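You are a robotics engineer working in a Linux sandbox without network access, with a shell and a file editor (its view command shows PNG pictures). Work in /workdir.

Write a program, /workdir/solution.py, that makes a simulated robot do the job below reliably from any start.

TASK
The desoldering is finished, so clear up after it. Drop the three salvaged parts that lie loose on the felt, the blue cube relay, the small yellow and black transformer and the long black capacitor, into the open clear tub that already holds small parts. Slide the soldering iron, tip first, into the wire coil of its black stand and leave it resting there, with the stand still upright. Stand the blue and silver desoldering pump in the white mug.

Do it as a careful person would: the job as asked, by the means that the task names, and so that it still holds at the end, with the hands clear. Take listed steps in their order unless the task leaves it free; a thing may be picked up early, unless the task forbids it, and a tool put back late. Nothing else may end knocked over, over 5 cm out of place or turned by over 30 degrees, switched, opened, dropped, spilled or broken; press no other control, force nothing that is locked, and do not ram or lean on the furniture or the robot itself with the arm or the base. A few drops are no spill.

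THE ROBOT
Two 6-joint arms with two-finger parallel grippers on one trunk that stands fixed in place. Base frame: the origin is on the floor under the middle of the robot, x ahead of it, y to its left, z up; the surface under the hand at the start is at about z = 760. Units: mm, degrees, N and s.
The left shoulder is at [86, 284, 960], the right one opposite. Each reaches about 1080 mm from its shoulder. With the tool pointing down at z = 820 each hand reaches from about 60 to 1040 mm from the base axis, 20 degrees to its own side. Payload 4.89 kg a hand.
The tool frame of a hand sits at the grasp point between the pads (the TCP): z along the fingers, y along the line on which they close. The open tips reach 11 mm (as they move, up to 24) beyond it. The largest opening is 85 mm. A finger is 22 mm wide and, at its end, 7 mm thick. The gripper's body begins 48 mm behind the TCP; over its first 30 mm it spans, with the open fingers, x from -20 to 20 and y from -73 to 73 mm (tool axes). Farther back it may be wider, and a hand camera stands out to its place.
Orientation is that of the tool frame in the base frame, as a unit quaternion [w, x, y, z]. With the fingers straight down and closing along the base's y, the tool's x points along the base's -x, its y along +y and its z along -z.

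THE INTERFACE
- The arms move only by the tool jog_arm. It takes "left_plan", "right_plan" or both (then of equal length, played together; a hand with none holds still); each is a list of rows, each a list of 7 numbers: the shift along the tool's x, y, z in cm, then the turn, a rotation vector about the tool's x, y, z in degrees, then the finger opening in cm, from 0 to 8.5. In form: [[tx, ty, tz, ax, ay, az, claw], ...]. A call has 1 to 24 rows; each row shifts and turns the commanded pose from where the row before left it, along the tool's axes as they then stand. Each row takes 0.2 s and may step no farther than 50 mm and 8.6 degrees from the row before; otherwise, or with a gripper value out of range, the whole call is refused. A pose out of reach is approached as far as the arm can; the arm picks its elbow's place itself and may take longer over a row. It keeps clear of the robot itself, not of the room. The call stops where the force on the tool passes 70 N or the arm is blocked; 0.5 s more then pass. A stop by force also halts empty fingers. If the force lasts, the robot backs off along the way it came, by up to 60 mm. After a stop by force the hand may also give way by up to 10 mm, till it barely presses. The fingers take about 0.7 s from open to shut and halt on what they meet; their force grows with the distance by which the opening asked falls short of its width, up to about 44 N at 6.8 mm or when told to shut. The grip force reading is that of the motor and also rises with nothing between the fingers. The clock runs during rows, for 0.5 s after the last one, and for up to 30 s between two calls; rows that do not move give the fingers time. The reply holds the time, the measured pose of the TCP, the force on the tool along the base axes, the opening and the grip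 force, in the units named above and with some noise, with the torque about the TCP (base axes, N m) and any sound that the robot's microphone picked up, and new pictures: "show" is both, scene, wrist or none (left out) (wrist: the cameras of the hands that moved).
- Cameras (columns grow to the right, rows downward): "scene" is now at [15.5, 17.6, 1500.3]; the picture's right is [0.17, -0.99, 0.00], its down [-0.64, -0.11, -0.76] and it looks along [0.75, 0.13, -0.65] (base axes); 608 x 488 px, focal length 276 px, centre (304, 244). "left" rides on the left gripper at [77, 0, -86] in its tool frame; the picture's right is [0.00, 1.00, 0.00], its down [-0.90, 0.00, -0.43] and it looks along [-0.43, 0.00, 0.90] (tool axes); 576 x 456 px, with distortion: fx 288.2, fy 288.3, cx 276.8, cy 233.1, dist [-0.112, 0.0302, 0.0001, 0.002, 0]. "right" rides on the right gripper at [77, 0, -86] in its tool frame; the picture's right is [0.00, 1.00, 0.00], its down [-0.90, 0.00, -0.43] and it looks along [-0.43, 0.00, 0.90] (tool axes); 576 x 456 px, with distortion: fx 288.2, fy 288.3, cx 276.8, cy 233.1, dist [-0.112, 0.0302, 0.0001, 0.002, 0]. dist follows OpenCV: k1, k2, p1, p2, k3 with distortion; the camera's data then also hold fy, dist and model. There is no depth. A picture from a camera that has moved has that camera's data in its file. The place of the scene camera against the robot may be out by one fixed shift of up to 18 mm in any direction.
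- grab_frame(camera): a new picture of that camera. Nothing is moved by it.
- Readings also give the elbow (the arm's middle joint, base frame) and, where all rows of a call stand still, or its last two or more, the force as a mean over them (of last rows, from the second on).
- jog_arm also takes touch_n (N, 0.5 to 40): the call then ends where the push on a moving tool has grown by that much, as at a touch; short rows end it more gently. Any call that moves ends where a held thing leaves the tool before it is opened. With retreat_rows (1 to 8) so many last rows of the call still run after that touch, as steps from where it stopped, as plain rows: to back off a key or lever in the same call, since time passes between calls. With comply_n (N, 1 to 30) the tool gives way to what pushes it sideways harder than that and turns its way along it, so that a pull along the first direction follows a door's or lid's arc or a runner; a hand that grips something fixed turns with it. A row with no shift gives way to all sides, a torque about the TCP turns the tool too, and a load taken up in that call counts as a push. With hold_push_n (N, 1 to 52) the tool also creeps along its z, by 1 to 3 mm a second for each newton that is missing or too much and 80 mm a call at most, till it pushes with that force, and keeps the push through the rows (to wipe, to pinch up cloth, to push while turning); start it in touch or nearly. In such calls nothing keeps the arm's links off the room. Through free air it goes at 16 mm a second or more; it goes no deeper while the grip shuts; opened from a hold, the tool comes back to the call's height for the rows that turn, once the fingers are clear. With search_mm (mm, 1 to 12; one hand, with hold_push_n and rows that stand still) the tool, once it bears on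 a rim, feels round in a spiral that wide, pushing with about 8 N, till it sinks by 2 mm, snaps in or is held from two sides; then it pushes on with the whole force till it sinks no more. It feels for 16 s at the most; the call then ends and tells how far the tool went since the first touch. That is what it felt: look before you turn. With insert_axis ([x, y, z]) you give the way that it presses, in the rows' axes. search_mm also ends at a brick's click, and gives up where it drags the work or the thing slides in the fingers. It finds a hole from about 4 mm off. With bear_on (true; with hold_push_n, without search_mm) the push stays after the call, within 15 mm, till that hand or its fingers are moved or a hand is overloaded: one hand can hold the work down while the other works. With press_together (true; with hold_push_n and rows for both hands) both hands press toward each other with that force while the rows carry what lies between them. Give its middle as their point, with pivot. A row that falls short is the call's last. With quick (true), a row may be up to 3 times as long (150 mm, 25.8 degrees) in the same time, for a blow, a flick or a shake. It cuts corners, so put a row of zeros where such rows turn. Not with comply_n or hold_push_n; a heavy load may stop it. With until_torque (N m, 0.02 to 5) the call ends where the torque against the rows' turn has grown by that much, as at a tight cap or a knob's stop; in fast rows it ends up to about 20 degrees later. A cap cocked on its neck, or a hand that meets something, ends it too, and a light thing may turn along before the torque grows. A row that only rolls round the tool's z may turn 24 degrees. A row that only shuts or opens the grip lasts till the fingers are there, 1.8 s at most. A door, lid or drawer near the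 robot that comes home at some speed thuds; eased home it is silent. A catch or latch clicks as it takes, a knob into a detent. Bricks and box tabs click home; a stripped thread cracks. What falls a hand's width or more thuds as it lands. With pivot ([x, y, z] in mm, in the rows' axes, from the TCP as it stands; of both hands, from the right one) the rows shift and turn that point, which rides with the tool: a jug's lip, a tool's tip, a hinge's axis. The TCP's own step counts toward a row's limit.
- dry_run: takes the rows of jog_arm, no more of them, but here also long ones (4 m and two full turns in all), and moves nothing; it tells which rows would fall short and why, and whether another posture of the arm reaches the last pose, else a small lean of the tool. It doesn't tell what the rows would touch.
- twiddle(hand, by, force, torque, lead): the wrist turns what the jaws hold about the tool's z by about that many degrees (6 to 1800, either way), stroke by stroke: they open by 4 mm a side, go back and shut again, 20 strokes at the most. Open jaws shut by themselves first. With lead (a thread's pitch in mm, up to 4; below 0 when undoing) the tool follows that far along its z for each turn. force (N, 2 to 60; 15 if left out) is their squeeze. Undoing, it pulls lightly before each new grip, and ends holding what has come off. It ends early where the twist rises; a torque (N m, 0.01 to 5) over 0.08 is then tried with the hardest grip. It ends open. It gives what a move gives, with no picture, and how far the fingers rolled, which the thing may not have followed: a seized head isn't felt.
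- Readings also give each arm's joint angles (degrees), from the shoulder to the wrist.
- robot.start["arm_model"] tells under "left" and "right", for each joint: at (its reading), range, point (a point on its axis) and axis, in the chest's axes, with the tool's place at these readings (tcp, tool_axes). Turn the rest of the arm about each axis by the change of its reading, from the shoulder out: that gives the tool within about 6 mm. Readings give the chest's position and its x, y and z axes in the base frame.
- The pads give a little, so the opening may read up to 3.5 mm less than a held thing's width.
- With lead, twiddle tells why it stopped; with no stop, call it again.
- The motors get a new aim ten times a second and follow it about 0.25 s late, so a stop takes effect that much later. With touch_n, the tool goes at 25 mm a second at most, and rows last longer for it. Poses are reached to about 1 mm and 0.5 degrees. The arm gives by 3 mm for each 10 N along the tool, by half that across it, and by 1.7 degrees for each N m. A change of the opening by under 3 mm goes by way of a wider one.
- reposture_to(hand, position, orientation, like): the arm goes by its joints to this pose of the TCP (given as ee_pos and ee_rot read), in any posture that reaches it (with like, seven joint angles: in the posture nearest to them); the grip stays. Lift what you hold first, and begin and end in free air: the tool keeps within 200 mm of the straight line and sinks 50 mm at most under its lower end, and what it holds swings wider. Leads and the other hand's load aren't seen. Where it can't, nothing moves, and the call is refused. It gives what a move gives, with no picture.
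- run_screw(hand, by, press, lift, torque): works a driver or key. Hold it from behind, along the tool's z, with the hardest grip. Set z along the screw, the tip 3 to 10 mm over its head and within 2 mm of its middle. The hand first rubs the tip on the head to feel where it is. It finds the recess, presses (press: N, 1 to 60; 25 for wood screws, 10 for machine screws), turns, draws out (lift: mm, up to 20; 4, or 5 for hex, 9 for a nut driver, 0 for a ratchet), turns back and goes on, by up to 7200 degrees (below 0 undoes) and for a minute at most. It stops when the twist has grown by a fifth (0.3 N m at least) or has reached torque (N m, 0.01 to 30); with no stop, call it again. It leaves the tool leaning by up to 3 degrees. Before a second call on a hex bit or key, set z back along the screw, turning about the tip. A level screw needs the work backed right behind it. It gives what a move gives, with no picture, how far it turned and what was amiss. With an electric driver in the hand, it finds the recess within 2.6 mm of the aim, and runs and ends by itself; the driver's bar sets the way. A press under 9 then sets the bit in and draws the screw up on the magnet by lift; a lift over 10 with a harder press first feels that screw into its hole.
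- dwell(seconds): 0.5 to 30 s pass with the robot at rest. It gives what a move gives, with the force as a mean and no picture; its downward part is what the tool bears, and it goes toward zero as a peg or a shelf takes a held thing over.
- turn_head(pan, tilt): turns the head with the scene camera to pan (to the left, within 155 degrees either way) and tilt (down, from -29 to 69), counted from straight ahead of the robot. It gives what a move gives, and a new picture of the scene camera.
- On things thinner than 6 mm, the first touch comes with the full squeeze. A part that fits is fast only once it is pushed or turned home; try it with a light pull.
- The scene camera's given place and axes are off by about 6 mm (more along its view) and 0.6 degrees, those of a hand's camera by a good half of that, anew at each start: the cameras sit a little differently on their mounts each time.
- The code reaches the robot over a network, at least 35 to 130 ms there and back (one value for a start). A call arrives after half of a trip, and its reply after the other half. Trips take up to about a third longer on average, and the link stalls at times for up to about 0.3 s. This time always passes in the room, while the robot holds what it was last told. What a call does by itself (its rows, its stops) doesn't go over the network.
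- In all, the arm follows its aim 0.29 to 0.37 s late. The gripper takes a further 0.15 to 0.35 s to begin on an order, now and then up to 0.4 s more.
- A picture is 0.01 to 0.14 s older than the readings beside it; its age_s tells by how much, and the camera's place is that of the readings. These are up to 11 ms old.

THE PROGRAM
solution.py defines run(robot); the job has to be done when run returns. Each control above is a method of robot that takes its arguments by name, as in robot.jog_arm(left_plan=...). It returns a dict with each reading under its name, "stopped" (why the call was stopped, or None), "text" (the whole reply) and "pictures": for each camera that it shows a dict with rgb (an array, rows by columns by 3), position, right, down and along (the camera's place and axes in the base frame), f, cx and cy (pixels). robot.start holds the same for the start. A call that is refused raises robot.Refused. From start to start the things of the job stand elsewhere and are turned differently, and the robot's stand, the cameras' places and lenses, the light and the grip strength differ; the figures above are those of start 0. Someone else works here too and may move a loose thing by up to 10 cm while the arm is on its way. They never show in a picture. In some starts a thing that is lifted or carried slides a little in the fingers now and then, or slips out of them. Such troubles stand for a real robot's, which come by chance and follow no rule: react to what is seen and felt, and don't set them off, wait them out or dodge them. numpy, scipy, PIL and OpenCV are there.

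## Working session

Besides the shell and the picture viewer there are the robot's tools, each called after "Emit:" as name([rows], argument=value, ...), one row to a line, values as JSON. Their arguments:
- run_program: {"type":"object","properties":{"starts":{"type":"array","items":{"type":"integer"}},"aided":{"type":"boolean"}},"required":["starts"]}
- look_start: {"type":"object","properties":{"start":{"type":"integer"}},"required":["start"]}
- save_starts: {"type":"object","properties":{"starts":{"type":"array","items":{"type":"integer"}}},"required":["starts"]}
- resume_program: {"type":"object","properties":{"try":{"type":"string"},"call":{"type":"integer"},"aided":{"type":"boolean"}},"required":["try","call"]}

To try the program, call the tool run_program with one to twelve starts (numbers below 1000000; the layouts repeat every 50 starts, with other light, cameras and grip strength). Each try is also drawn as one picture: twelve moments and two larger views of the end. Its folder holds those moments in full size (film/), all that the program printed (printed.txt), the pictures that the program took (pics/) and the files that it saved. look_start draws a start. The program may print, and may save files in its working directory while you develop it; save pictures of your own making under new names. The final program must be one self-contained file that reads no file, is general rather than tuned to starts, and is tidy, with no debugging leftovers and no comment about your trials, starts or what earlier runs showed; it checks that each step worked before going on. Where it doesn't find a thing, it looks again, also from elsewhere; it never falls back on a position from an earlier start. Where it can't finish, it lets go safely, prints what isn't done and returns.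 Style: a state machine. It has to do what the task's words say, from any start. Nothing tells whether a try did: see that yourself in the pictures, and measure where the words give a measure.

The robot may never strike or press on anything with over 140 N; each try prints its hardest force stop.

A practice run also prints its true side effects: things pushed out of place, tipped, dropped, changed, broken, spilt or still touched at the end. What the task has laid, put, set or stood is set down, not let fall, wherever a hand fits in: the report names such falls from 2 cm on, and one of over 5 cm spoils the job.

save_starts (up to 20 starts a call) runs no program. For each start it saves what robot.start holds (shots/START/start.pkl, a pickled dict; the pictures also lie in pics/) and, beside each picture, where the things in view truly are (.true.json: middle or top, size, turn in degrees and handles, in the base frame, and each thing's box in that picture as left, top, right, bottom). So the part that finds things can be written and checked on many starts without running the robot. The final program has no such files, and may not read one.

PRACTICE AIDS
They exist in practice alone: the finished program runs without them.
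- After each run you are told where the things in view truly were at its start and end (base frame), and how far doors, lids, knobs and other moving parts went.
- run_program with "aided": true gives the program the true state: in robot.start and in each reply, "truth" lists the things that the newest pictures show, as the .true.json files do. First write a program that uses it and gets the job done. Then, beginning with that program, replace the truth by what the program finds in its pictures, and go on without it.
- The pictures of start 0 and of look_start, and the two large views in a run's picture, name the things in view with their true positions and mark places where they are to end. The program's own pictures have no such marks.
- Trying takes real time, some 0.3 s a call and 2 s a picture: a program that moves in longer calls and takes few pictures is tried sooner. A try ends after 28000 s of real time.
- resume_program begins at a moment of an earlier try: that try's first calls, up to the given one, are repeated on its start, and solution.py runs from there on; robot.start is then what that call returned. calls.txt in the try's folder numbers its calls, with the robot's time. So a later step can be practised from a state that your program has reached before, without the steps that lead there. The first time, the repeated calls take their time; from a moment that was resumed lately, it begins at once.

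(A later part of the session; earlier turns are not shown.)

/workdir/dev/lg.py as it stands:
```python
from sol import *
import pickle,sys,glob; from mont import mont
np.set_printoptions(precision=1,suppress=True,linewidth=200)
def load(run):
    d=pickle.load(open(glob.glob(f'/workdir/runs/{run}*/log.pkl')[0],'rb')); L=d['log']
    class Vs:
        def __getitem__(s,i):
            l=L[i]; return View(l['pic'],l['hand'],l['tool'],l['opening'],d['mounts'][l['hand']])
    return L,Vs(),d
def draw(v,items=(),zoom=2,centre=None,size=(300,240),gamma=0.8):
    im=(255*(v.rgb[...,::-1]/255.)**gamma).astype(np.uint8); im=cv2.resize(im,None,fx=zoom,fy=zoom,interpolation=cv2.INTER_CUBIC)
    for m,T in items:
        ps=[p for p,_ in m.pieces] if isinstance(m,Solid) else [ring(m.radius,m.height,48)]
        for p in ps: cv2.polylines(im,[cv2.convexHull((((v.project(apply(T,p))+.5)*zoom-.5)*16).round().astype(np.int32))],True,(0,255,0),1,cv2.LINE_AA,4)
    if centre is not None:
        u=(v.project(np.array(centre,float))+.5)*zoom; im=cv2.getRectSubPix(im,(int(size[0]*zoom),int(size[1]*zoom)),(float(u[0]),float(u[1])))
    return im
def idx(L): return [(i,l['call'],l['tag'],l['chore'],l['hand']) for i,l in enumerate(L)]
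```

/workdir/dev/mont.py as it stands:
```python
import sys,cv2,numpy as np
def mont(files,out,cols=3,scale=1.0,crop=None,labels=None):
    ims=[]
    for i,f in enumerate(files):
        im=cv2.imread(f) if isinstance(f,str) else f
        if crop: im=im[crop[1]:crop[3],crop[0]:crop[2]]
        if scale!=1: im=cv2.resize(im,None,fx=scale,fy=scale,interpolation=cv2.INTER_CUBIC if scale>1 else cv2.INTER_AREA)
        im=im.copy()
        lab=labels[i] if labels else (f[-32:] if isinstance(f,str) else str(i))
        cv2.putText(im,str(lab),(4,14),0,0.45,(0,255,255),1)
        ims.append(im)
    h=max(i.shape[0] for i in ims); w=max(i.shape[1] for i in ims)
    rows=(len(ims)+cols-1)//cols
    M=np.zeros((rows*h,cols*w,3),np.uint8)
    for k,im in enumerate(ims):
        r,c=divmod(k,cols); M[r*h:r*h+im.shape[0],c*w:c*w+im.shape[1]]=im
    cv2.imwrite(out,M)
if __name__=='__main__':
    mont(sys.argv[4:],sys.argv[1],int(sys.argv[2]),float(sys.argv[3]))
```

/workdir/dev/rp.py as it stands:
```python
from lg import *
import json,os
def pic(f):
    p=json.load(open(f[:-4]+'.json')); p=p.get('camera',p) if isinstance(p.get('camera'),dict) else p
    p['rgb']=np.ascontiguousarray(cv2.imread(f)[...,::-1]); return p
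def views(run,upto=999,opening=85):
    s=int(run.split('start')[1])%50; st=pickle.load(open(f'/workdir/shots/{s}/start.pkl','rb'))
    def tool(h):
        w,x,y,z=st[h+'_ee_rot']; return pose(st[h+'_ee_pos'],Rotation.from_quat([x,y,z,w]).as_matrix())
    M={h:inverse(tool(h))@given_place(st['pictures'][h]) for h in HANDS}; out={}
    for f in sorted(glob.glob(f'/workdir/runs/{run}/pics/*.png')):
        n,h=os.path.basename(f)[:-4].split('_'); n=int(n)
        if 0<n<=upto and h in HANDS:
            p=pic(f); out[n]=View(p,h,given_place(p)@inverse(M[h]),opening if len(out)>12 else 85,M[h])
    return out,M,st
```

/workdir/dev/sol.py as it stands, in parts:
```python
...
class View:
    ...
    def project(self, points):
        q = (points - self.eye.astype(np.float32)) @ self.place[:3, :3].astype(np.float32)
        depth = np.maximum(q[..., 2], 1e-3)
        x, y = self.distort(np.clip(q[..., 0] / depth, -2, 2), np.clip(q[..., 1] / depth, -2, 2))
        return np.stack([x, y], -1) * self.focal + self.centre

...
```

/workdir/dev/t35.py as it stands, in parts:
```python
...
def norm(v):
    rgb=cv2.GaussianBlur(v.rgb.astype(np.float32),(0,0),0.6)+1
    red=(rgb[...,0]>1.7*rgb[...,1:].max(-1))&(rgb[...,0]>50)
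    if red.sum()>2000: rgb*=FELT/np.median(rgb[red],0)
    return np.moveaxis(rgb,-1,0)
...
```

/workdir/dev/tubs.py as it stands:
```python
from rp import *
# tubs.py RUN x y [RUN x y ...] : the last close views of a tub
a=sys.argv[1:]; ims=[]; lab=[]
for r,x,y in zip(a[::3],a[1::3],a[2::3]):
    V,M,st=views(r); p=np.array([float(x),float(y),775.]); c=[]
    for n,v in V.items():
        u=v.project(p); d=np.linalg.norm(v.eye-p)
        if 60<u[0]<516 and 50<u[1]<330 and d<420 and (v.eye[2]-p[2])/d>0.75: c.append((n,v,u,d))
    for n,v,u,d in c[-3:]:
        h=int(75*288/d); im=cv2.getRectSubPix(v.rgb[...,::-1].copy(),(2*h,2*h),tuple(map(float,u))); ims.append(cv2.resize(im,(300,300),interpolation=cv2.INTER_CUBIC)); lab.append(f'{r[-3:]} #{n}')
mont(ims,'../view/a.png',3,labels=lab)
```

View /workdir/view/a.png

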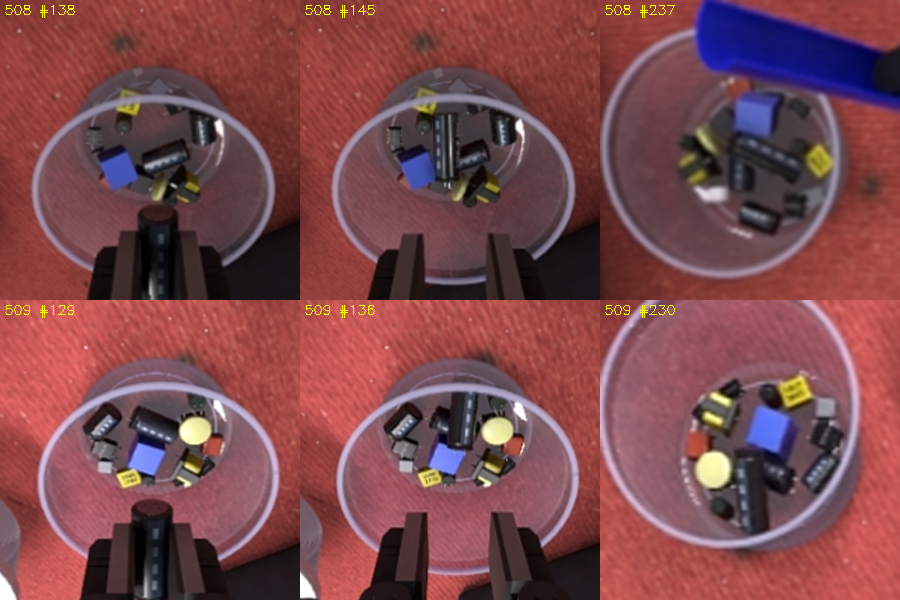

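Emit:
run_program(starts=[512,513,514,515,516,517,522,523,525,526])

```text
start 512: the program ran to its end; ended at 443 s after 204 calls; force stops 0; side effects: none; picture: runs/070_start512/film.png
truly, at the start (base frame, mm): small yellow transformer middle [620.0, 180.0, 768.0], turned -90.0 degrees; clear parts tub middle [755.0, 297.0, 788.0], turned -160.0 degrees; blue relay middle [735.0, 95.0, 767.0], turned -59.0 degrees; long black capacitor middle [520.0, 170.0, 766.0], turned -90.0 degrees; soldering iron middle [595.0, -316.0, 771.0], turned 10.0 degrees; iron stand coil top [746.0, -27.0, 803.0], turned -117.0 degrees; blue desoldering pump middle [579.0, 71.0, 770.0], turned -1.0 degrees; mug middle [840.0, 174.0, 807.0], turned -1.0 degrees; soldering iron stand middle [749.0, -42.0, 818.0], turned -117.0 degrees; black speaker cabinet middle [661.0, 527.0, 945.0], turned -90.0 degrees; rosin lump middle [618.0, 300.0, 764.0], turned -90.0 degrees; desoldering pump release button middle [574.0, 71.0, 784.0], slid to -0.0 (shut 0.0, open 3.0); pale yellow disc capacitor middle [737.0, 285.0, 776.0], turned -141.0 degrees; soldering iron heat dial middle [651.0, -306.0, 780.0], turned to 150.0 degrees (shut 0.0, open 250.0); desoldering pump plunger middle [615.0, 70.0, 774.0], slid to 45.0 (shut 0.0, open 48.0); red film capacitor middle [725.0, 298.0, 767.0], turned -90.0 degrees
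truly, at the end (base frame, mm): small yellow transformer middle [745.0, 325.0, 773.0], turned -169.0 degrees; clear parts tub middle [756.0, 298.0, 788.0], turned -162.0 degrees; blue relay middle [772.0, 303.0, 774.0], turned -82.0 degrees; long black capacitor middle [753.0, 302.0, 781.0], turned -7.0 degrees; soldering iron middle [812.0, -61.0, 894.0], turned -27.0 degrees; iron stand coil top [745.0, -27.0, 803.0], turned -117.0 degrees; blue desoldering pump middle [829.0, 196.0, 856.0], turned 73.0 degrees; mug middle [840.0, 174.0, 807.0], turned -1.0 degrees; soldering iron stand middle [748.0, -42.0, 818.0], turned -117.0 degrees; black speaker cabinet middle [661.0, 527.0, 945.0], turned -90.0 degrees; penlight battery middle [500.0, -470.0, 767.0], turned -90.0 degrees
truly, parts that move: desoldering pump release button slides from 0 (shut) to 3 (open) mm: -0 at the start, -0 to -0 on the way, -0 at the end; soldering iron heat dial turns from 0 (shut) to 250 (open) degrees: 150 at the start, 150 to 150 on the way, 150 at the end; desoldering pump plunger slides from 0 (shut) to 48 (open) mm: 45 at the start, 45 to 45 on the way, 45 at the end; brass wool slides from 0 (shut) to 14 (open) mm: -0 at the start, -0 to -0 on the way, -0 at the end; tweezers leg turns from 0 (shut) to 5 (open) degrees: -0 at the start, -0 to -0 on the way, -0 at the end; left bench drawer slides from 0 (shut) to 320 (open) mm: 92 at the start, 92 to 92 on the way, 92 at the end

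start 513: the program ran to its end; ended at 444 s after 202 calls; force stops 0; side effects: none; picture: runs/070_start513/film.png
truly, at the start (base frame, mm): small yellow transformer middle [670.0, 230.0, 768.0], turned -90.0 degrees; clear parts tub middle [762.0, 224.0, 788.0], turned -17.0 degrees; blue relay middle [762.0, 369.0, 767.0], turned 99.0 degrees; long black capacitor middle [570.0, 220.0, 766.0], turned -90.0 degrees; soldering iron middle [658.0, -162.0, 772.0], turned -96.0 degrees; iron stand coil top [796.0, 23.0, 803.0], turned -117.0 degrees; blue desoldering pump middle [629.0, 121.0, 770.0], turned -1.0 degrees; mug middle [934.0, 172.0, 807.0], turned 135.0 degrees; soldering iron stand middle [799.0, 8.0, 818.0], turned -117.0 degrees; soldering iron heat dial middle [652.0, -219.0, 783.0], turned to 150.0 degrees (shut 0.0, open 250.0); black speaker cabinet middle [711.0, 577.0, 945.0], turned -90.0 degrees; desoldering pump release button middle [624.0, 121.0, 784.0], slid to -0.0 (shut 0.0, open 3.0); desoldering pump plunger middle [665.0, 120.0, 774.0], slid to 45.0 (shut 0.0, open 48.0); repair note middle [500.0, -173.0, 693.0]; brass wool middle [815.0, -150.0, 781.0], slid to -0.0 (shut 0.0, open 14.0); brass wool tip cleaner middle [815.0, -150.0, 775.0], turned -90.0 degrees
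truly, at the end (base frame, mm): small yellow transformer middle [751.0, 243.0, 783.0], turned -146.0 degrees; clear parts tub middle [762.0, 224.0, 788.0], turned -17.0 degrees; blue relay middle [755.0, 209.0, 771.0], turned 124.0 degrees; long black capacitor middle [757.0, 215.0, 785.0], turned -30.0 degrees; soldering iron middle [863.0, -11.0, 894.0], turned -27.0 degrees; iron stand coil top [796.0, 23.0, 803.0], turned -117.0 degrees; blue desoldering pump middle [964.0, 176.0, 856.0], turned 46.0 degrees; mug middle [934.0, 172.0, 807.0], turned 135.0 degrees; soldering iron stand middle [799.0, 8.0, 818.0], turned -117.0 degrees; black speaker cabinet middle [711.0, 577.0, 945.0], turned -90.0 degrees
truly, parts that move: soldering iron heat dial turns from 0 (shut) to 250 (open) degrees: 150 at the start, 150 to 150 on the way, 150 at the end; desoldering pump release button slides from 0 (shut) to 3 (open) mm: -0 at the start, -0 to -0 on the way, -0 at the end; desoldering pump plunger slides from 0 (shut) to 48 (open) mm: 45 at the start, 45 to 45 on the way, 45 at the end; brass wool slides from 0 (shut) to 14 (open) mm: -0 at the start, -0 to -0 on the way, -0 at the end; left bench drawer slides from 0 (shut) to 320 (open) mm: 92 at the start, 92 to 92 on the way, 92 at the end; tweezers leg turns from 0 (shut) to 5 (open) degrees: -0 at the start, -0 to -0 on the way, -0 at the end

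start 514: the program ran to its end; ended at 458 s after 218 calls; force stops 0; side effects: none; picture: runs/070_start514/film.png
truly, at the start (base frame, mm): small yellow transformer middle [570.0, 180.0, 768.0], turned -90.0 degrees; clear parts tub middle [663.0, 298.0, 788.0], turned 93.0 degrees; blue relay middle [507.0, 28.0, 767.0], turned -28.0 degrees; long black capacitor middle [470.0, 170.0, 766.0], turned -90.0 degrees; soldering iron middle [523.0, -374.0, 771.0], turned -180.0 degrees; iron stand coil top [696.0, -27.0, 803.0], turned -117.0 degrees; blue desoldering pump middle [529.0, 71.0, 770.0], turned -1.0 degrees; mug middle [867.0, 138.0, 807.0], turned 129.0 degrees; soldering iron stand middle [699.0, -42.0, 818.0], turned -117.0 degrees; brass wool middle [715.0, -200.0, 781.0], slid to -0.0 (shut 0.0, open 14.0); black speaker cabinet middle [611.0, 527.0, 945.0], turned -90.0 degrees; desoldering pump release button middle [524.0, 71.0, 784.0], slid to -0.0 (shut 0.0, open 3.0); brass wool tip cleaner middle [715.0, -200.0, 775.0], turned -90.0 degrees; soldering iron cord middle [544.0, -331.0, 771.0]; desoldering pump plunger middle [565.0, 70.0, 774.0], slid to 45.0 (shut 0.0, open 48.0); rosin lump middle [568.0, 300.0, 764.0], turned -90.0 degrees
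truly, at the end (base frame, mm): small yellow transformer middle [659.0, 318.0, 787.0], turned -40.0 degrees; clear parts tub middle [663.0, 298.0, 788.0], turned 93.0 degrees; blue relay middle [672.0, 310.0, 772.0], turned 155.0 degrees; long black capacitor middle [661.0, 291.0, 778.0], turned -3.0 degrees; soldering iron middle [764.0, -62.0, 894.0], turned -27.0 degrees; iron stand coil top [696.0, -28.0, 803.0], turned -117.0 degrees; blue desoldering pump middle [891.0, 144.0, 856.0], turned 48.0 degrees; mug middle [867.0, 138.0, 807.0], turned 129.0 degrees; soldering iron stand middle [699.0, -44.0, 818.0], turned -117.0 degrees; black speaker cabinet middle [611.0, 527.0, 945.0], turned -90.0 degrees; penlight battery middle [450.0, -470.0, 767.0], turned -90.0 degrees; penlight battery middle [490.0, -470.0, 767.0], turned -82.0 degrees
truly, parts that move: brass wool slides from 0 (shut) to 14 (open) mm: -0 at the start, -0 to -0 on the way, -0 at the end; desoldering pump release button slides from 0 (shut) to 3 (open) mm: -0 at the start, -0 to -0 on the way, -0 at the end; desoldering pump plunger slides from 0 (shut) to 48 (open) mm: 45 at the start, 45 to 45 on the way, 45 at the end; soldering iron heat dial turns from 0 (shut) to 250 (open) degrees: 150 at the start, 150 to 150 on the way, 150 at the end; tweezers leg turns from 0 (shut) to 5 (open) degrees: -0 at the start, -0 to -0 on the way, -0 at the end; left bench drawer slides from 0 (shut) to 320 (open) mm: 92 at the start, 92 to 92 on the way, 92 at the end
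grasp: the pump did not come up

start 515: the program ran to its end; ended at 463 s after 214 calls; force stops 0; side effects: none; picture: runs/070_start515/film.png
truly, at the start (base frame, mm): small yellow transformer middle [570.0, 130.0, 768.0], turned -90.0 degrees; clear parts tub middle [702.0, 129.0, 788.0], turned 110.0 degrees; blue relay middle [646.0, 284.0, 767.0], turned -35.0 degrees; long black capacitor middle [470.0, 120.0, 766.0], turned -90.0 degrees; soldering iron middle [472.0, -177.0, 771.0], turned -40.0 degrees; iron stand coil top [696.0, -77.0, 803.0], turned -117.0 degrees; blue desoldering pump middle [529.0, 21.0, 770.0], turned -1.0 degrees; mug middle [870.0, 41.0, 807.0], turned 9.0 degrees; soldering iron stand middle [699.0, -92.0, 818.0], turned -117.0 degrees; black speaker cabinet middle [611.0, 477.0, 945.0], turned -90.0 degrees; rosin lump middle [568.0, 250.0, 764.0], turned -90.0 degrees; soldering iron heat dial middle [516.0, -213.0, 780.0], turned to 150.0 degrees (shut 0.0, open 250.0); desoldering pump release button middle [524.0, 21.0, 784.0], slid to -0.0 (shut 0.0, open 3.0); desoldering pump plunger middle [565.0, 20.0, 774.0], slid to 45.0 (shut 0.0, open 48.0); pale yellow disc capacitor middle [691.0, 147.0, 776.0], turned 129.0 degrees; red film capacitor middle [703.0, 159.0, 767.0], turned 180.0 degrees
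truly, at the end (base frame, mm): small yellow transformer middle [673.0, 132.0, 770.0], turned -11.0 degrees; clear parts tub middle [702.0, 129.0, 788.0], turned 110.0 degrees; blue relay middle [712.0, 130.0, 771.0], turned -91.0 degrees; long black capacitor middle [691.0, 120.0, 781.0], turned 176.0 degrees; soldering iron middle [763.0, -112.0, 894.0], turned -27.0 degrees; iron stand coil top [696.0, -77.0, 803.0], turned -117.0 degrees; blue desoldering pump middle [871.0, 24.0, 856.0], turned -34.0 degrees; mug middle [870.0, 41.0, 807.0], turned 9.0 degrees; soldering iron stand middle [699.0, -93.0, 818.0], turned -117.0 degrees; black speaker cabinet middle [611.0, 477.0, 945.0], turned -90.0 degrees; penlight battery middle [450.0, -520.0, 767.0], turned -90.0 degrees; penlight battery middle [490.0, -520.0, 767.0], turned -82.0 degrees
truly, parts that move: soldering iron heat dial turns from 0 (shut) to 250 (open) degrees: 150 at the start, 150 to 150 on the way, 150 at the end; desoldering pump release button slides from 0 (shut) to 3 (open) mm: -0 at the start, -0 to -0 on the way, -0 at the end; desoldering pump plunger slides from 0 (shut) to 48 (open) mm: 45 at the start, 45 to 45 on the way, 45 at the end; brass wool slides from 0 (shut) to 14 (open) mm: -0 at the start, -0 to -0 on the way, -0 at the end; tweezers leg turns from 0 (shut) to 5 (open) degrees: -0 at the start, -0 to -0 on the way, -0 at the end

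start 516: the program ran to its end; ended at 407 s after 193 calls; force stops 0; side effects: none; picture: runs/070_start516/film.png
truly, at the start (base frame, mm): small yellow transformer middle [620.0, 230.0, 768.0], turned -90.0 degrees; clear parts tub middle [746.0, 327.0, 788.0], turned 107.0 degrees; blue relay middle [707.0, 172.0, 767.0], turned 147.0 degrees; long black capacitor middle [520.0, 220.0, 766.0], turned -90.0 degrees; soldering iron middle [476.0, -77.0, 771.0], turned -101.0 degrees; iron stand coil top [746.0, 23.0, 803.0], turned -117.0 degrees; blue desoldering pump middle [579.0, 121.0, 770.0], turned -1.0 degrees; mug middle [882.0, 198.0, 807.0], turned 4.0 degrees; soldering iron stand middle [749.0, 8.0, 818.0], turned -117.0 degrees; black speaker cabinet middle [661.0, 577.0, 945.0], turned -90.0 degrees; rosin lump middle [618.0, 350.0, 764.0], turned -90.0 degrees; soldering iron heat dial middle [465.0, -133.0, 780.0], turned to 150.0 degrees (shut 0.0, open 250.0); desoldering pump release button middle [574.0, 121.0, 784.0], slid to -0.0 (shut 0.0, open 3.0)
truly, at the end (base frame, mm): small yellow transformer middle [747.0, 311.0, 772.0], turned 68.0 degrees; clear parts tub middle [745.0, 327.0, 788.0], turned 107.0 degrees; blue relay middle [755.0, 344.0, 774.0], turned 161.0 degrees; long black capacitor middle [752.0, 335.0, 784.0], turned -11.0 degrees; soldering iron middle [814.0, -13.0, 894.0], turned -27.0 degrees; iron stand coil top [747.0, 22.0, 803.0], turned -117.0 degrees; blue desoldering pump middle [876.0, 218.0, 856.0], turned 62.0 degrees; mug middle [882.0, 198.0, 807.0], turned 4.0 degrees; soldering iron stand middle [750.0, 7.0, 818.0], turned -117.0 degrees; black speaker cabinet middle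 [661.0, 577.0, 945.0], turned -90.0 degrees; penlight battery middle [500.0, -420.0, 767.0], turned -90.0 degrees; penlight battery middle [540.0, -420.0, 767.0], turned -82.0 degrees
truly, parts that move: soldering iron heat dial turns from 0 (shut) to 250 (open) degrees: 150 at the start, 150 to 150 on the way, 150 at the end; desoldering pump release button slides from 0 (shut) to 3 (open) mm: -0 at the start, -0 to -0 on the way, -0 at the end; desoldering pump plunger slides from 0 (shut) to 48 (open) mm: 45 at the start, 45 to 45 on the way, 45 at the end; brass wool slides from 0 (shut) to 14 (open) mm: -0 at the start, -0 to -0 on the way, -0 at the end; tweezers leg turns from 0 (shut) to 5 (open) degrees: -0 at the start, -0 to -0 on the way, -0 at the end; left bench drawer slides from 0 (shut) to 320 (open) mm: 92 at the start, 92 to 92 on the way, 92 at the end

start 517: the program ran to its end; ended at 418 s after 203 calls; force stops 0; side effects: none; picture: runs/070_start517/film.png
truly, at the start (base frame, mm): small yellow transformer middle [570.0, 130.0, 768.0], turned -90.0 degrees; clear parts tub middle [703.0, 154.0, 788.0], turned -166.0 degrees; blue relay middle [634.0, 68.0, 767.0], turned -47.0 degrees; long black capacitor middle [470.0, 120.0, 766.0], turned -90.0 degrees; soldering iron middle [569.0, -240.0, 771.0], turned 96.0 degrees; iron stand coil top [696.0, -77.0, 803.0], turned -117.0 degrees; blue desoldering pump middle [529.0, 21.0, 770.0], turned -1.0 degrees; mug middle [870.0, 65.0, 807.0], turned 63.0 degrees; soldering iron stand middle [699.0, -92.0, 818.0], turned -117.0 degrees; black speaker cabinet middle [611.0, 477.0, 945.0], turned -90.0 degrees; rosin lump middle [568.0, 250.0, 764.0], turned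 -90.0 degrees; soldering iron heat dial middle [564.0, -183.0, 780.0], turned to 150.0 degrees (shut 0.0, open 250.0); soldering iron cord middle [574.0, -327.0, 767.0]; desoldering pump release button middle [524.0, 21.0, 784.0], slid to -0.0 (shut 0.0, open 3.0); pale yellow disc capacitor middle [684.0, 144.0, 776.0], turned -147.0 degrees; brass wool middle [715.0, -250.0, 781.0], slid to -0.0 (shut 0.0, open 14.0)
truly, at the end (base frame, mm): small yellow transformer middle [699.0, 168.0, 771.0], turned -66.0 degrees; clear parts tub middle [703.0, 154.0, 788.0], turned -166.0 degrees; blue relay middle [720.0, 156.0, 775.0], turned 24.0 degrees; long black capacitor middle [697.0, 133.0, 777.0], turned 27.0 degrees; soldering iron middle [764.0, -110.0, 894.0], turned -26.0 degrees; iron stand coil top [696.0, -76.0, 803.0], turned -116.0 degrees; blue desoldering pump middle [882.0, 35.0, 856.0], turned -32.0 degrees; mug middle [870.0, 65.0, 807.0], turned 63.0 degrees; soldering iron stand middle [700.0, -91.0, 818.0], turned -116.0 degrees; black speaker cabinet middle [611.0, 477.0, 945.0], turned -90.0 degrees; penlight battery middle [450.0, -520.0, 767.0], turned -90.0 degrees; penlight battery middle [490.0, -520.0, 767.0], turned -82.0 degrees
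truly, parts that move: soldering iron heat dial turns from 0 (shut) to 250 (open) degrees: 150 at the start, 150 to 150 on the way, 150 at the end; desoldering pump release button slides from 0 (shut) to 3 (open) mm: -0 at the start, -0 to -0 on the way, -0 at the end; brass wool slides from 0 (shut) to 14 (open) mm: -0 at the start, -0 to -0 on the way, -0 at the end; tweezers leg turns from 0 (shut) to 5 (open) degrees: -0 at the start, -0 to -0 on the way, -0 at the end; desoldering pump plunger slides from 0 (shut) to 48 (open) mm: 45 at the start, 45 to 45 on the way, 45 at the end

start 522: the program ran to its end; ended at 443 s after 210 calls; force stops 0; side effects: none; picture: runs/070_start522/film.png
truly, at the start (base frame, mm): small yellow transformer middle [620.0, 180.0, 768.0], turned -90.0 degrees; clear parts tub middle [719.0, 207.0, 788.0], turned -137.0 degrees; blue relay middle [483.0, 99.0, 767.0], turned -113.0 degrees; long black capacitor middle [520.0, 170.0, 766.0], turned -90.0 degrees; soldering iron middle [526.0, -131.0, 771.0], turned -87.0 degrees; iron stand coil top [746.0, -27.0, 803.0], turned -117.0 degrees; blue desoldering pump middle [579.0, 71.0, 770.0], turned -1.0 degrees; mug middle [910.0, 104.0, 807.0], turned 122.0 degrees; soldering iron stand middle [749.0, -42.0, 818.0], turned -117.0 degrees; black speaker cabinet middle [661.0, 528.0, 945.0], turned -90.0 degrees; soldering iron heat dial middle [528.0, -188.0, 780.0], turned to 150.0 degrees (shut 0.0, open 250.0); rosin lump middle [618.0, 300.0, 764.0], turned -90.0 degrees; desoldering pump release button middle [574.0, 71.0, 784.0], slid to -0.0 (shut 0.0, open 3.0); small black capacitor middle [712.0, 227.0, 769.0], turned -141.0 degrees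; soldering iron cord middle [633.0, -330.0, 767.0]; pale yellow disc capacitor middle [707.0, 189.0, 776.0], turned -118.0 degrees
truly, at the end (base frame, mm): clear parts tub middle [719.0, 207.0, 788.0], turned -137.0 degrees; blue relay middle [740.0, 210.0, 781.0], turned 16.0 degrees; long black capacitor middle [716.0, 203.0, 784.0], turned -27.0 degrees; soldering iron middle [813.0, -61.0, 894.0], turned -27.0 degrees; iron stand coil top [746.0, -27.0, 803.0], turned -117.0 degrees; blue desoldering pump middle [943.0, 84.0, 856.0], turned -6.0 degrees; mug middle [910.0, 104.0, 807.0], turned 122.0 degrees; soldering iron stand middle [749.0, -42.0, 818.0], turned -117.0 degrees; black speaker cabinet middle [661.0, 528.0, 945.0], turned -90.0 degrees; penlight battery middle [500.0, -470.0, 767.0], turned -90.0 degrees
truly, parts that move: soldering iron heat dial turns from 0 (shut) to 250 (open) degrees: 150 at the start, 150 to 150 on the way, 150 at the end; desoldering pump release button slides from 0 (shut) to 3 (open) mm: -0 at the start, -0 to -0 on the way, -0 at the end; brass wool slides from 0 (shut) to 14 (open) mm: -0 at the start, -0 to -0 on the way, -0 at the end; desoldering pump plunger slides from 0 (shut) to 48 (open) mm: 45 at the start, 45 to 45 on the way, 45 at the end; tweezers leg turns from 0 (shut) to 5 (open) degrees: -0 at the start, -0 to -0 on the way, -0 at the end; left bench drawer slides from 0 (shut) to 320 (open) mm: 92 at the start, 92 to 92 on the way, 92 at the end

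start 523: the program ran to its end; ended at 469 s after 204 calls; force stops 0; side effects: none; picture: runs/070_start523/film.png
truly, at the start (base frame, mm): small yellow transformer middle [570.0, 130.0, 768.0], turned -90.0 degrees; clear parts tub middle [653.0, 261.0, 788.0], turned 13.0 degrees; blue relay middle [411.0, 24.0, 767.0], turned -179.0 degrees; long black capacitor middle [470.0, 120.0, 766.0], turned -90.0 degrees; soldering iron middle [472.0, -153.0, 771.0], turned 44.0 degrees; iron stand coil top [696.0, -77.0, 803.0], turned -117.0 degrees; blue desoldering pump middle [529.0, 21.0, 770.0], turned -1.0 degrees; mug middle [884.0, 69.0, 807.0], turned 167.0 degrees; soldering iron stand middle [699.0, -92.0, 818.0], turned -117.0 degrees; black speaker cabinet middle [611.0, 477.0, 945.0], turned -90.0 degrees; soldering iron heat dial middle [513.0, -112.0, 782.0], turned to 150.0 degrees (shut 0.0, open 250.0); desoldering pump release button middle [524.0, 21.0, 784.0], slid to -0.0 (shut 0.0, open 3.0); black capacitor middle [626.0, 272.0, 770.0], turned 139.0 degrees; pale yellow disc capacitor middle [673.0, 270.0, 776.0], turned 33.0 degrees; dark purple capacitor middle [653.0, 270.0, 770.0], turned 63.0 degrees; black transistor middle [626.0, 255.0, 766.0], turned 64.0 degrees
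truly, at the end (base frame, mm): clear parts tub middle [653.0, 261.0, 788.0], turned 13.0 degrees; blue relay middle [666.0, 249.0, 773.0], turned -1.0 degrees; long black capacitor middle [642.0, 252.0, 778.0], turned 127.0 degrees; soldering iron middle [764.0, -112.0, 895.0], turned -27.0 degrees; iron stand coil top [696.0, -77.0, 803.0], turned -117.0 degrees; blue desoldering pump middle [924.0, 58.0, 856.0], turned -16.0 degrees; mug middle [884.0, 69.0, 807.0], turned 167.0 degrees; soldering iron stand middle [699.0, -92.0, 818.0], turned -117.0 degrees; black speaker cabinet middle [611.0, 477.0, 945.0], turned -90.0 degrees; penlight battery middle [450.0, -520.0, 767.0], turned -90.0 degrees; penlight battery middle [490.0, -520.0, 767.0], turned -82.0 degrees
truly, parts that move: soldering iron heat dial turns from 0 (shut) to 250 (open) degrees: 150 at the start, 150 to 150 on the way, 150 at the end; desoldering pump release button slides from 0 (shut) to 3 (open) mm: -0 at the start, -0 to -0 on the way, -0 at the end; desoldering pump plunger slides from 0 (shut) to 48 (open) mm: 45 at the start, 45 to 45 on the way, 45 at the end; brass wool slides from 0 (shut) to 14 (open) mm: -0 at the start, -0 to -0 on the way, -0 at the end; tweezers leg turns from 0 (shut) to 5 (open) degrees: -0 at the start, -0 to -0 on the way, -0 at the end

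start 525: the program ran to its end; ended at 406 s after 199 calls; force stops 0; side effects: none; picture: runs/070_start525/film.png
truly, at the start (base frame, mm): small yellow transformer middle [570.0, 130.0, 768.0], turned -90.0 degrees; clear parts tub middle [654.0, 114.0, 788.0], turned -93.0 degrees; blue relay middle [557.0, -37.0, 767.0], turned -9.0 degrees; long black capacitor middle [470.0, 120.0, 766.0], turned -90.0 degrees; soldering iron middle [513.0, -278.0, 772.0], turned -74.0 degrees; iron stand coil top [696.0, -77.0, 803.0], turned -117.0 degrees; blue desoldering pump middle [529.0, 21.0, 770.0], turned -1.0 degrees; mug middle [858.0, 95.0, 807.0], turned -22.0 degrees; soldering iron stand middle [699.0, -92.0, 818.0], turned -117.0 degrees; black speaker cabinet middle [611.0, 477.0, 945.0], turned -90.0 degrees; rosin lump middle [568.0, 250.0, 764.0], turned -90.0 degrees; small black capacitor middle [635.0, 123.0, 769.0], turned -97.0 degrees; small yellow capacitor middle [634.0, 134.0, 766.0], turned -86.0 degrees; desoldering pump release button middle [524.0, 21.0, 784.0], slid to -0.0 (shut 0.0, open 3.0); grey box fuse middle [644.0, 145.0, 766.0], turned -113.0 degrees; black transistor middle [656.0, 142.0, 766.0], turned -43.0 degrees
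truly, at the end (base frame, mm): small yellow transformer middle [651.0, 125.0, 771.0], turned -134.0 degrees; clear parts tub middle [654.0, 114.0, 788.0], turned -93.0 degrees; blue relay middle [680.0, 104.0, 777.0], turned 14.0 degrees; long black capacitor middle [638.0, 101.0, 773.0], turned -61.0 degrees; soldering iron middle [764.0, -112.0, 895.0], turned -27.0 degrees; iron stand coil top [696.0, -77.0, 803.0], turned -117.0 degrees; blue desoldering pump middle [862.0, 90.0, 856.0], turned -20.0 degrees; mug middle [858.0, 95.0, 807.0], turned -22.0 degrees; soldering iron stand middle [700.0, -92.0, 818.0], turned -117.0 degrees; black speaker cabinet middle [611.0, 477.0, 945.0], turned -90.0 degrees; penlight battery middle [450.0, -520.0, 767.0], turned -90.0 degrees; penlight battery middle [490.0, -520.0, 767.0], turned -82.0 degrees
truly, parts that move: desoldering pump release button slides from 0 (shut) to 3 (open) mm: -0 at the start, -0 to -0 on the way, -0 at the end; soldering iron heat dial turns from 0 (shut) to 250 (open) degrees: 150 at the start, 150 to 150 on the way, 150 at the end; brass wool slides from 0 (shut) to 14 (open) mm: -0 at the start, -0 to -0 on the way, -0 at the end; tweezers leg turns from 0 (shut) to 5 (open) degrees: -0 at the start, -0 to -0 on the way, -0 at the end; desoldering pump plunger slides from 0 (shut) to 48 (open) mm: 45 at the start, 45 to 45 on the way, 45 at the end; left bench drawer slides from 0 (shut) to 320 (open) mm: 92 at the start, 92 to 92 on the way, 92 at the end

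start 526: the program ran to its end; ended at 466 s after 235 calls; force stops 0; side effects: none; picture: runs/070_start526/film.png
truly, at the start (base frame, mm): small yellow transformer middle [570.0, 230.0, 768.0], turned -90.0 degrees; clear parts tub middle [654.0, 193.0, 788.0], turned 90.0 degrees; blue relay middle [479.0, 292.0, 767.0], turned -142.0 degrees; long black capacitor middle [470.0, 220.0, 766.0], turned -90.0 degrees; soldering iron middle [511.0, -185.0, 771.0], turned -89.0 degrees; iron stand coil top [696.0, 23.0, 803.0], turned -117.0 degrees; blue desoldering pump middle [529.0, 121.0, 770.0], turned -1.0 degrees; mug middle [822.0, 185.0, 807.0], turned -106.0 degrees; soldering iron stand middle [699.0, 8.0, 818.0], turned -117.0 degrees; black speaker cabinet middle [611.0, 578.0, 945.0], turned -90.0 degrees; rosin lump middle [568.0, 350.0, 764.0], turned -90.0 degrees; desoldering pump release button middle [524.0, 121.0, 784.0], slid to -0.0 (shut 0.0, open 3.0); dark green capacitor middle [635.0, 218.0, 770.0], turned 90.0 degrees; pale yellow disc capacitor middle [649.0, 214.0, 776.0], turned 109.0 degrees; desoldering pump plunger middle [565.0, 120.0, 774.0], slid to 45.0 (shut 0.0, open 48.0); dark purple capacitor middle [645.0, 195.0, 770.0], turned 140.0 degrees
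truly, at the end (base frame, mm): small yellow transformer middle [652.0, 200.0, 783.0], turned -141.0 degrees; clear parts tub middle [654.0, 193.0, 788.0], turned 90.0 degrees; blue relay middle [665.0, 190.0, 771.0], turned -14.0 degrees; long black capacitor middle [655.0, 172.0, 781.0], turned 123.0 degrees; soldering iron middle [764.0, -12.0, 895.0], turned -28.0 degrees; iron stand coil top [696.0, 23.0, 803.0], turned -117.0 degrees; blue desoldering pump middle [850.0, 198.0, 856.0], turned -15.0 degrees; mug middle [822.0, 185.0, 807.0], turned -106.0 degrees; soldering iron stand middle [699.0, 8.0, 818.0], turned -117.0 degrees; black speaker cabinet middle [611.0, 578.0, 945.0], turned -90.0 degrees; penlight battery middle [450.0, -420.0, 767.0], turned -90.0 degrees; penlight battery middle [490.0, -420.0, 767.0], turned -82.0 degrees; cartridge fuse middle [479.0, -501.0, 763.0], turned -60.0 degrees
truly, parts that move: desoldering pump release button slides from 0 (shut) to 3 (open) mm: -0 at the start, -0 to -0 on the way, -0 at the end; desoldering pump plunger slides from 0 (shut) to 48 (open) mm: 45 at the start, 45 to 45 on the way, 45 at the end; soldering iron heat dial turns from 0 (shut) to 250 (open) degrees: 150 at the start, 150 to 150 on the way, 150 at the end; brass wool slides from 0 (shut) to 14 (open) mm: -0 at the start, -0 to -0 on the way, -0 at the end; tweezers leg turns from 0 (shut) to 5 (open) degrees: -0 at the start, -0 to -0 on the way, -0 at the end; left bench drawer slides from 0 (shut) to 320 (open) mm: 92 at the start, 92 to 92 on the way, 92 at the end
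grasp: the iron is not in the hand
```

```bash
cd /workdir/dev; python tubs.py 070_start522 719 207 070_start523 653 261
```

```text
(no output)
```

View /workdir/view/a.png

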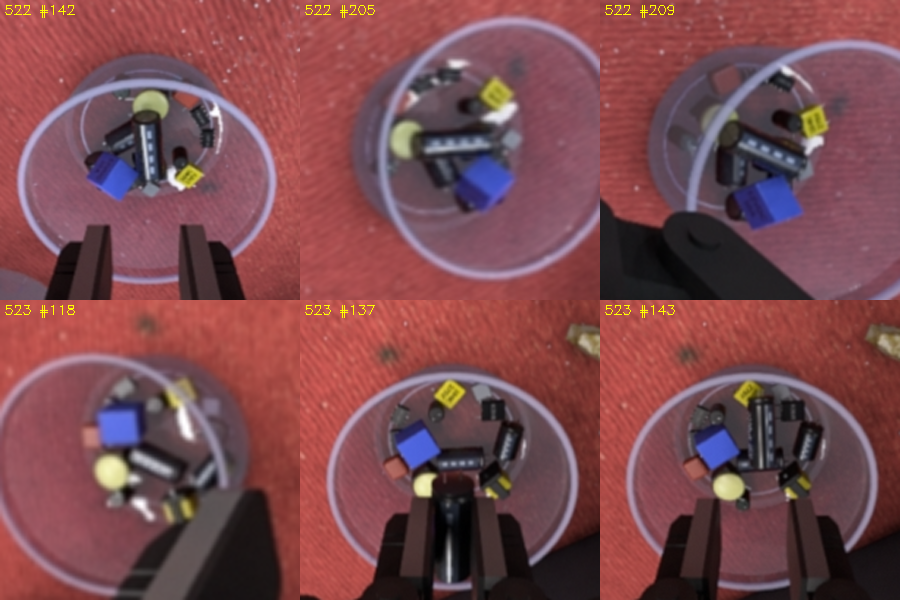

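```bash
cd /workdir/dev && ls ../runs/070_start522/pics | grep png | tr '\n' ' '; sed -n 50,112p ../runs/070_start522/calls.txt | cut -c1-150
```

```text
000_left.png 000_right.png 000_scene.png 003_left.png 004_right.png 006_left.png 009_right.png 013_left.png 018_left.png 023_right.png 028_right.png 035_left.png 039_left.png 043_right.png 047_right.png 052_right.png 057_right.png 063_right.png 066_right.png 068_right.png 077_right.png 084_right.png 089_right.png 093_right.png 097_right.png 099_right.png 106_right.png 113_right.png 117_right.png 122_right.png 125_right.png 127_right.png 135_right.png 142_right.png 147_right.png 151_right.png 154_right.png 157_right.png 174_right.png 175_left.png 177_right.png 178_left.png 193_right.png 194_left.png 205_right.png 209_right.png 212_right.png 214_right.png 225_right.png 226_left.png 232_right.png 233_left.png 243_right.png 247_right.png 50 127.5 s grab_frame
51 129.7 s jog_arm
52 129.7 s grab_frame
53 130.7 s jog_arm
54 132.4 s jog_arm
55 133.9 s jog_arm
56 136.0 s jog_arm
57 140.7 s jog_arm
58 142.1 s jog_arm
59 142.1 s grab_frame
60 143.2 s jog_arm
61 146.4 s jog_arm
62 149.5 s jog_arm
63 151.0 s jog_arm
64 152.7 s jog_arm
65 152.7 s grab_frame
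66 155.5 s jog_arm
67 156.5 s jog_arm
68 159.4 s jog_arm
69 159.5 s grab_frame
70 162.8 s jog_arm
71 165.3 s jog_arm
72 166.4 s jog_arm
73 166.4 s grab_frame
74 168.6 s jog_arm
75 170.1 s jog_arm
76 170.1 s grab_frame
77 172.3 s jog_arm
78 172.3 s grab_frame
79 173.9 s jog_arm
80 175.4 s jog_arm
81 177.6 s jog_arm
82 180.9 s jog_arm
83 182.3 s jog_arm
84 182.3 s grab_frame
85 183.4 s jog_arm
86 186.5 s jog_arm
87 189.8 s jog_arm
88 191.3 s jog_arm
89 193.1 s jog_arm
90 193.1 s grab_frame
91 195.9 s jog_arm
92 197.1 s jog_arm
93 199.0 s jog_arm
94 199.0 s grab_frame
95 201.9 s jog_arm
96 203.7 s jog_arm
97 204.8 s jog_arm
98 204.8 s grab_frame
99 206.6 s jog_arm
100 208.1 s jog_arm
101 208.1 s grab_frame
102 210.3 s jog_arm
103 210.4 s grab_frame
104 211.3 s jog_arm
105 212.9 s jog_arm
106 214.4 s jog_arm
107 216.3 s jog_arm
108 219.8 s jog_arm
109 221.1 s jog_arm
110 221.2 s grab_frame
111 222.3 s jog_arm
112 225.4 s jog_arm
```

```bash
cd /workdir/runs/070_start522/pics && python /workdir/dev/mont.py /workdir/view/a.png 3 0.75 089_right.png 093_right.png 099_right.png 106_right.png 113_right.png 117_right.png
```

```text
(no output)
```

View /workdir/view/a.png

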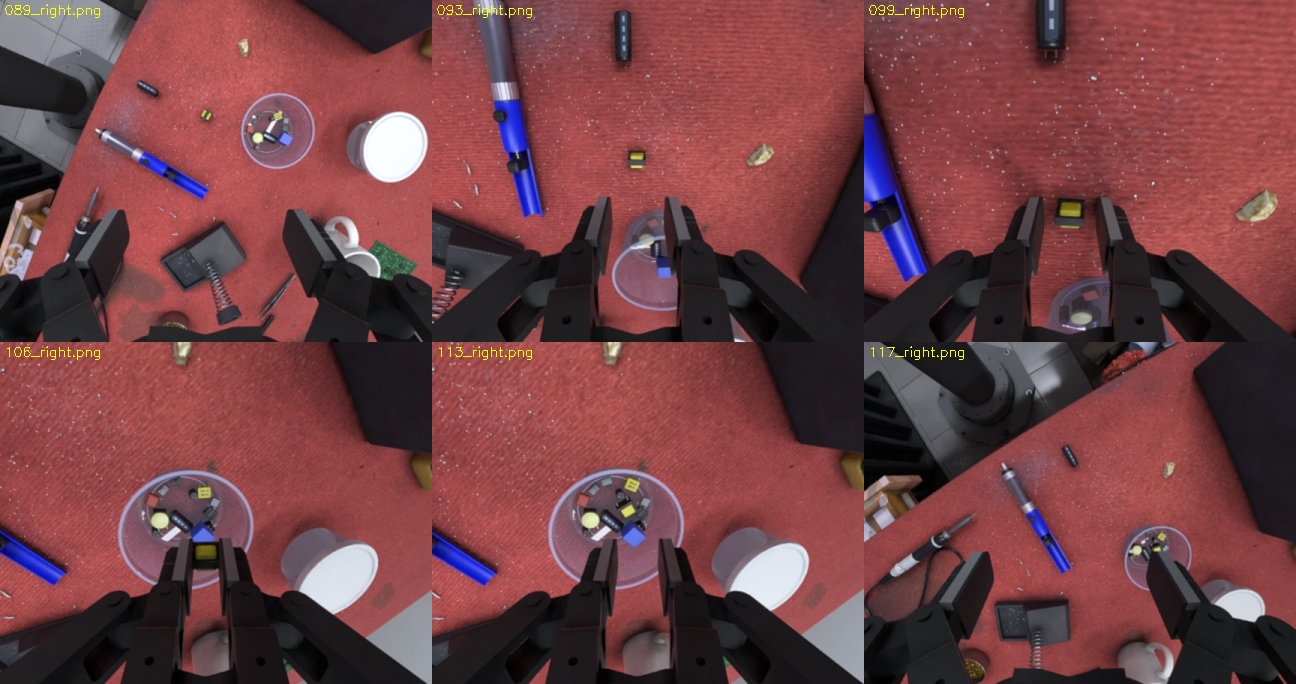

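```bash
cd /workdir/dev && python - <<'E'
from rp import *
V,M,st=views('070_start522'); p=np.array([719,207,772.]); ims=[];lab=[]
for n in (106,113,135,142,205,209,212,243):
    v=V[n]; u=v.project(p); d=np.linalg.norm(v.eye-p); h=int(48*288/d)
    im=cv2.getRectSubPix(v.rgb[...,::-1].copy(),(2*h,2*h),tuple(map(float,u))); im=cv2.resize(im,(340,340),interpolation=cv2.INTER_CUBIC); ims.append((255*(im/255.)**0.7).astype(np.uint8)); lab.append(n)
mont(ims,'../view/a.png',4,labels=lab)
E
```

```text
(no output)
```

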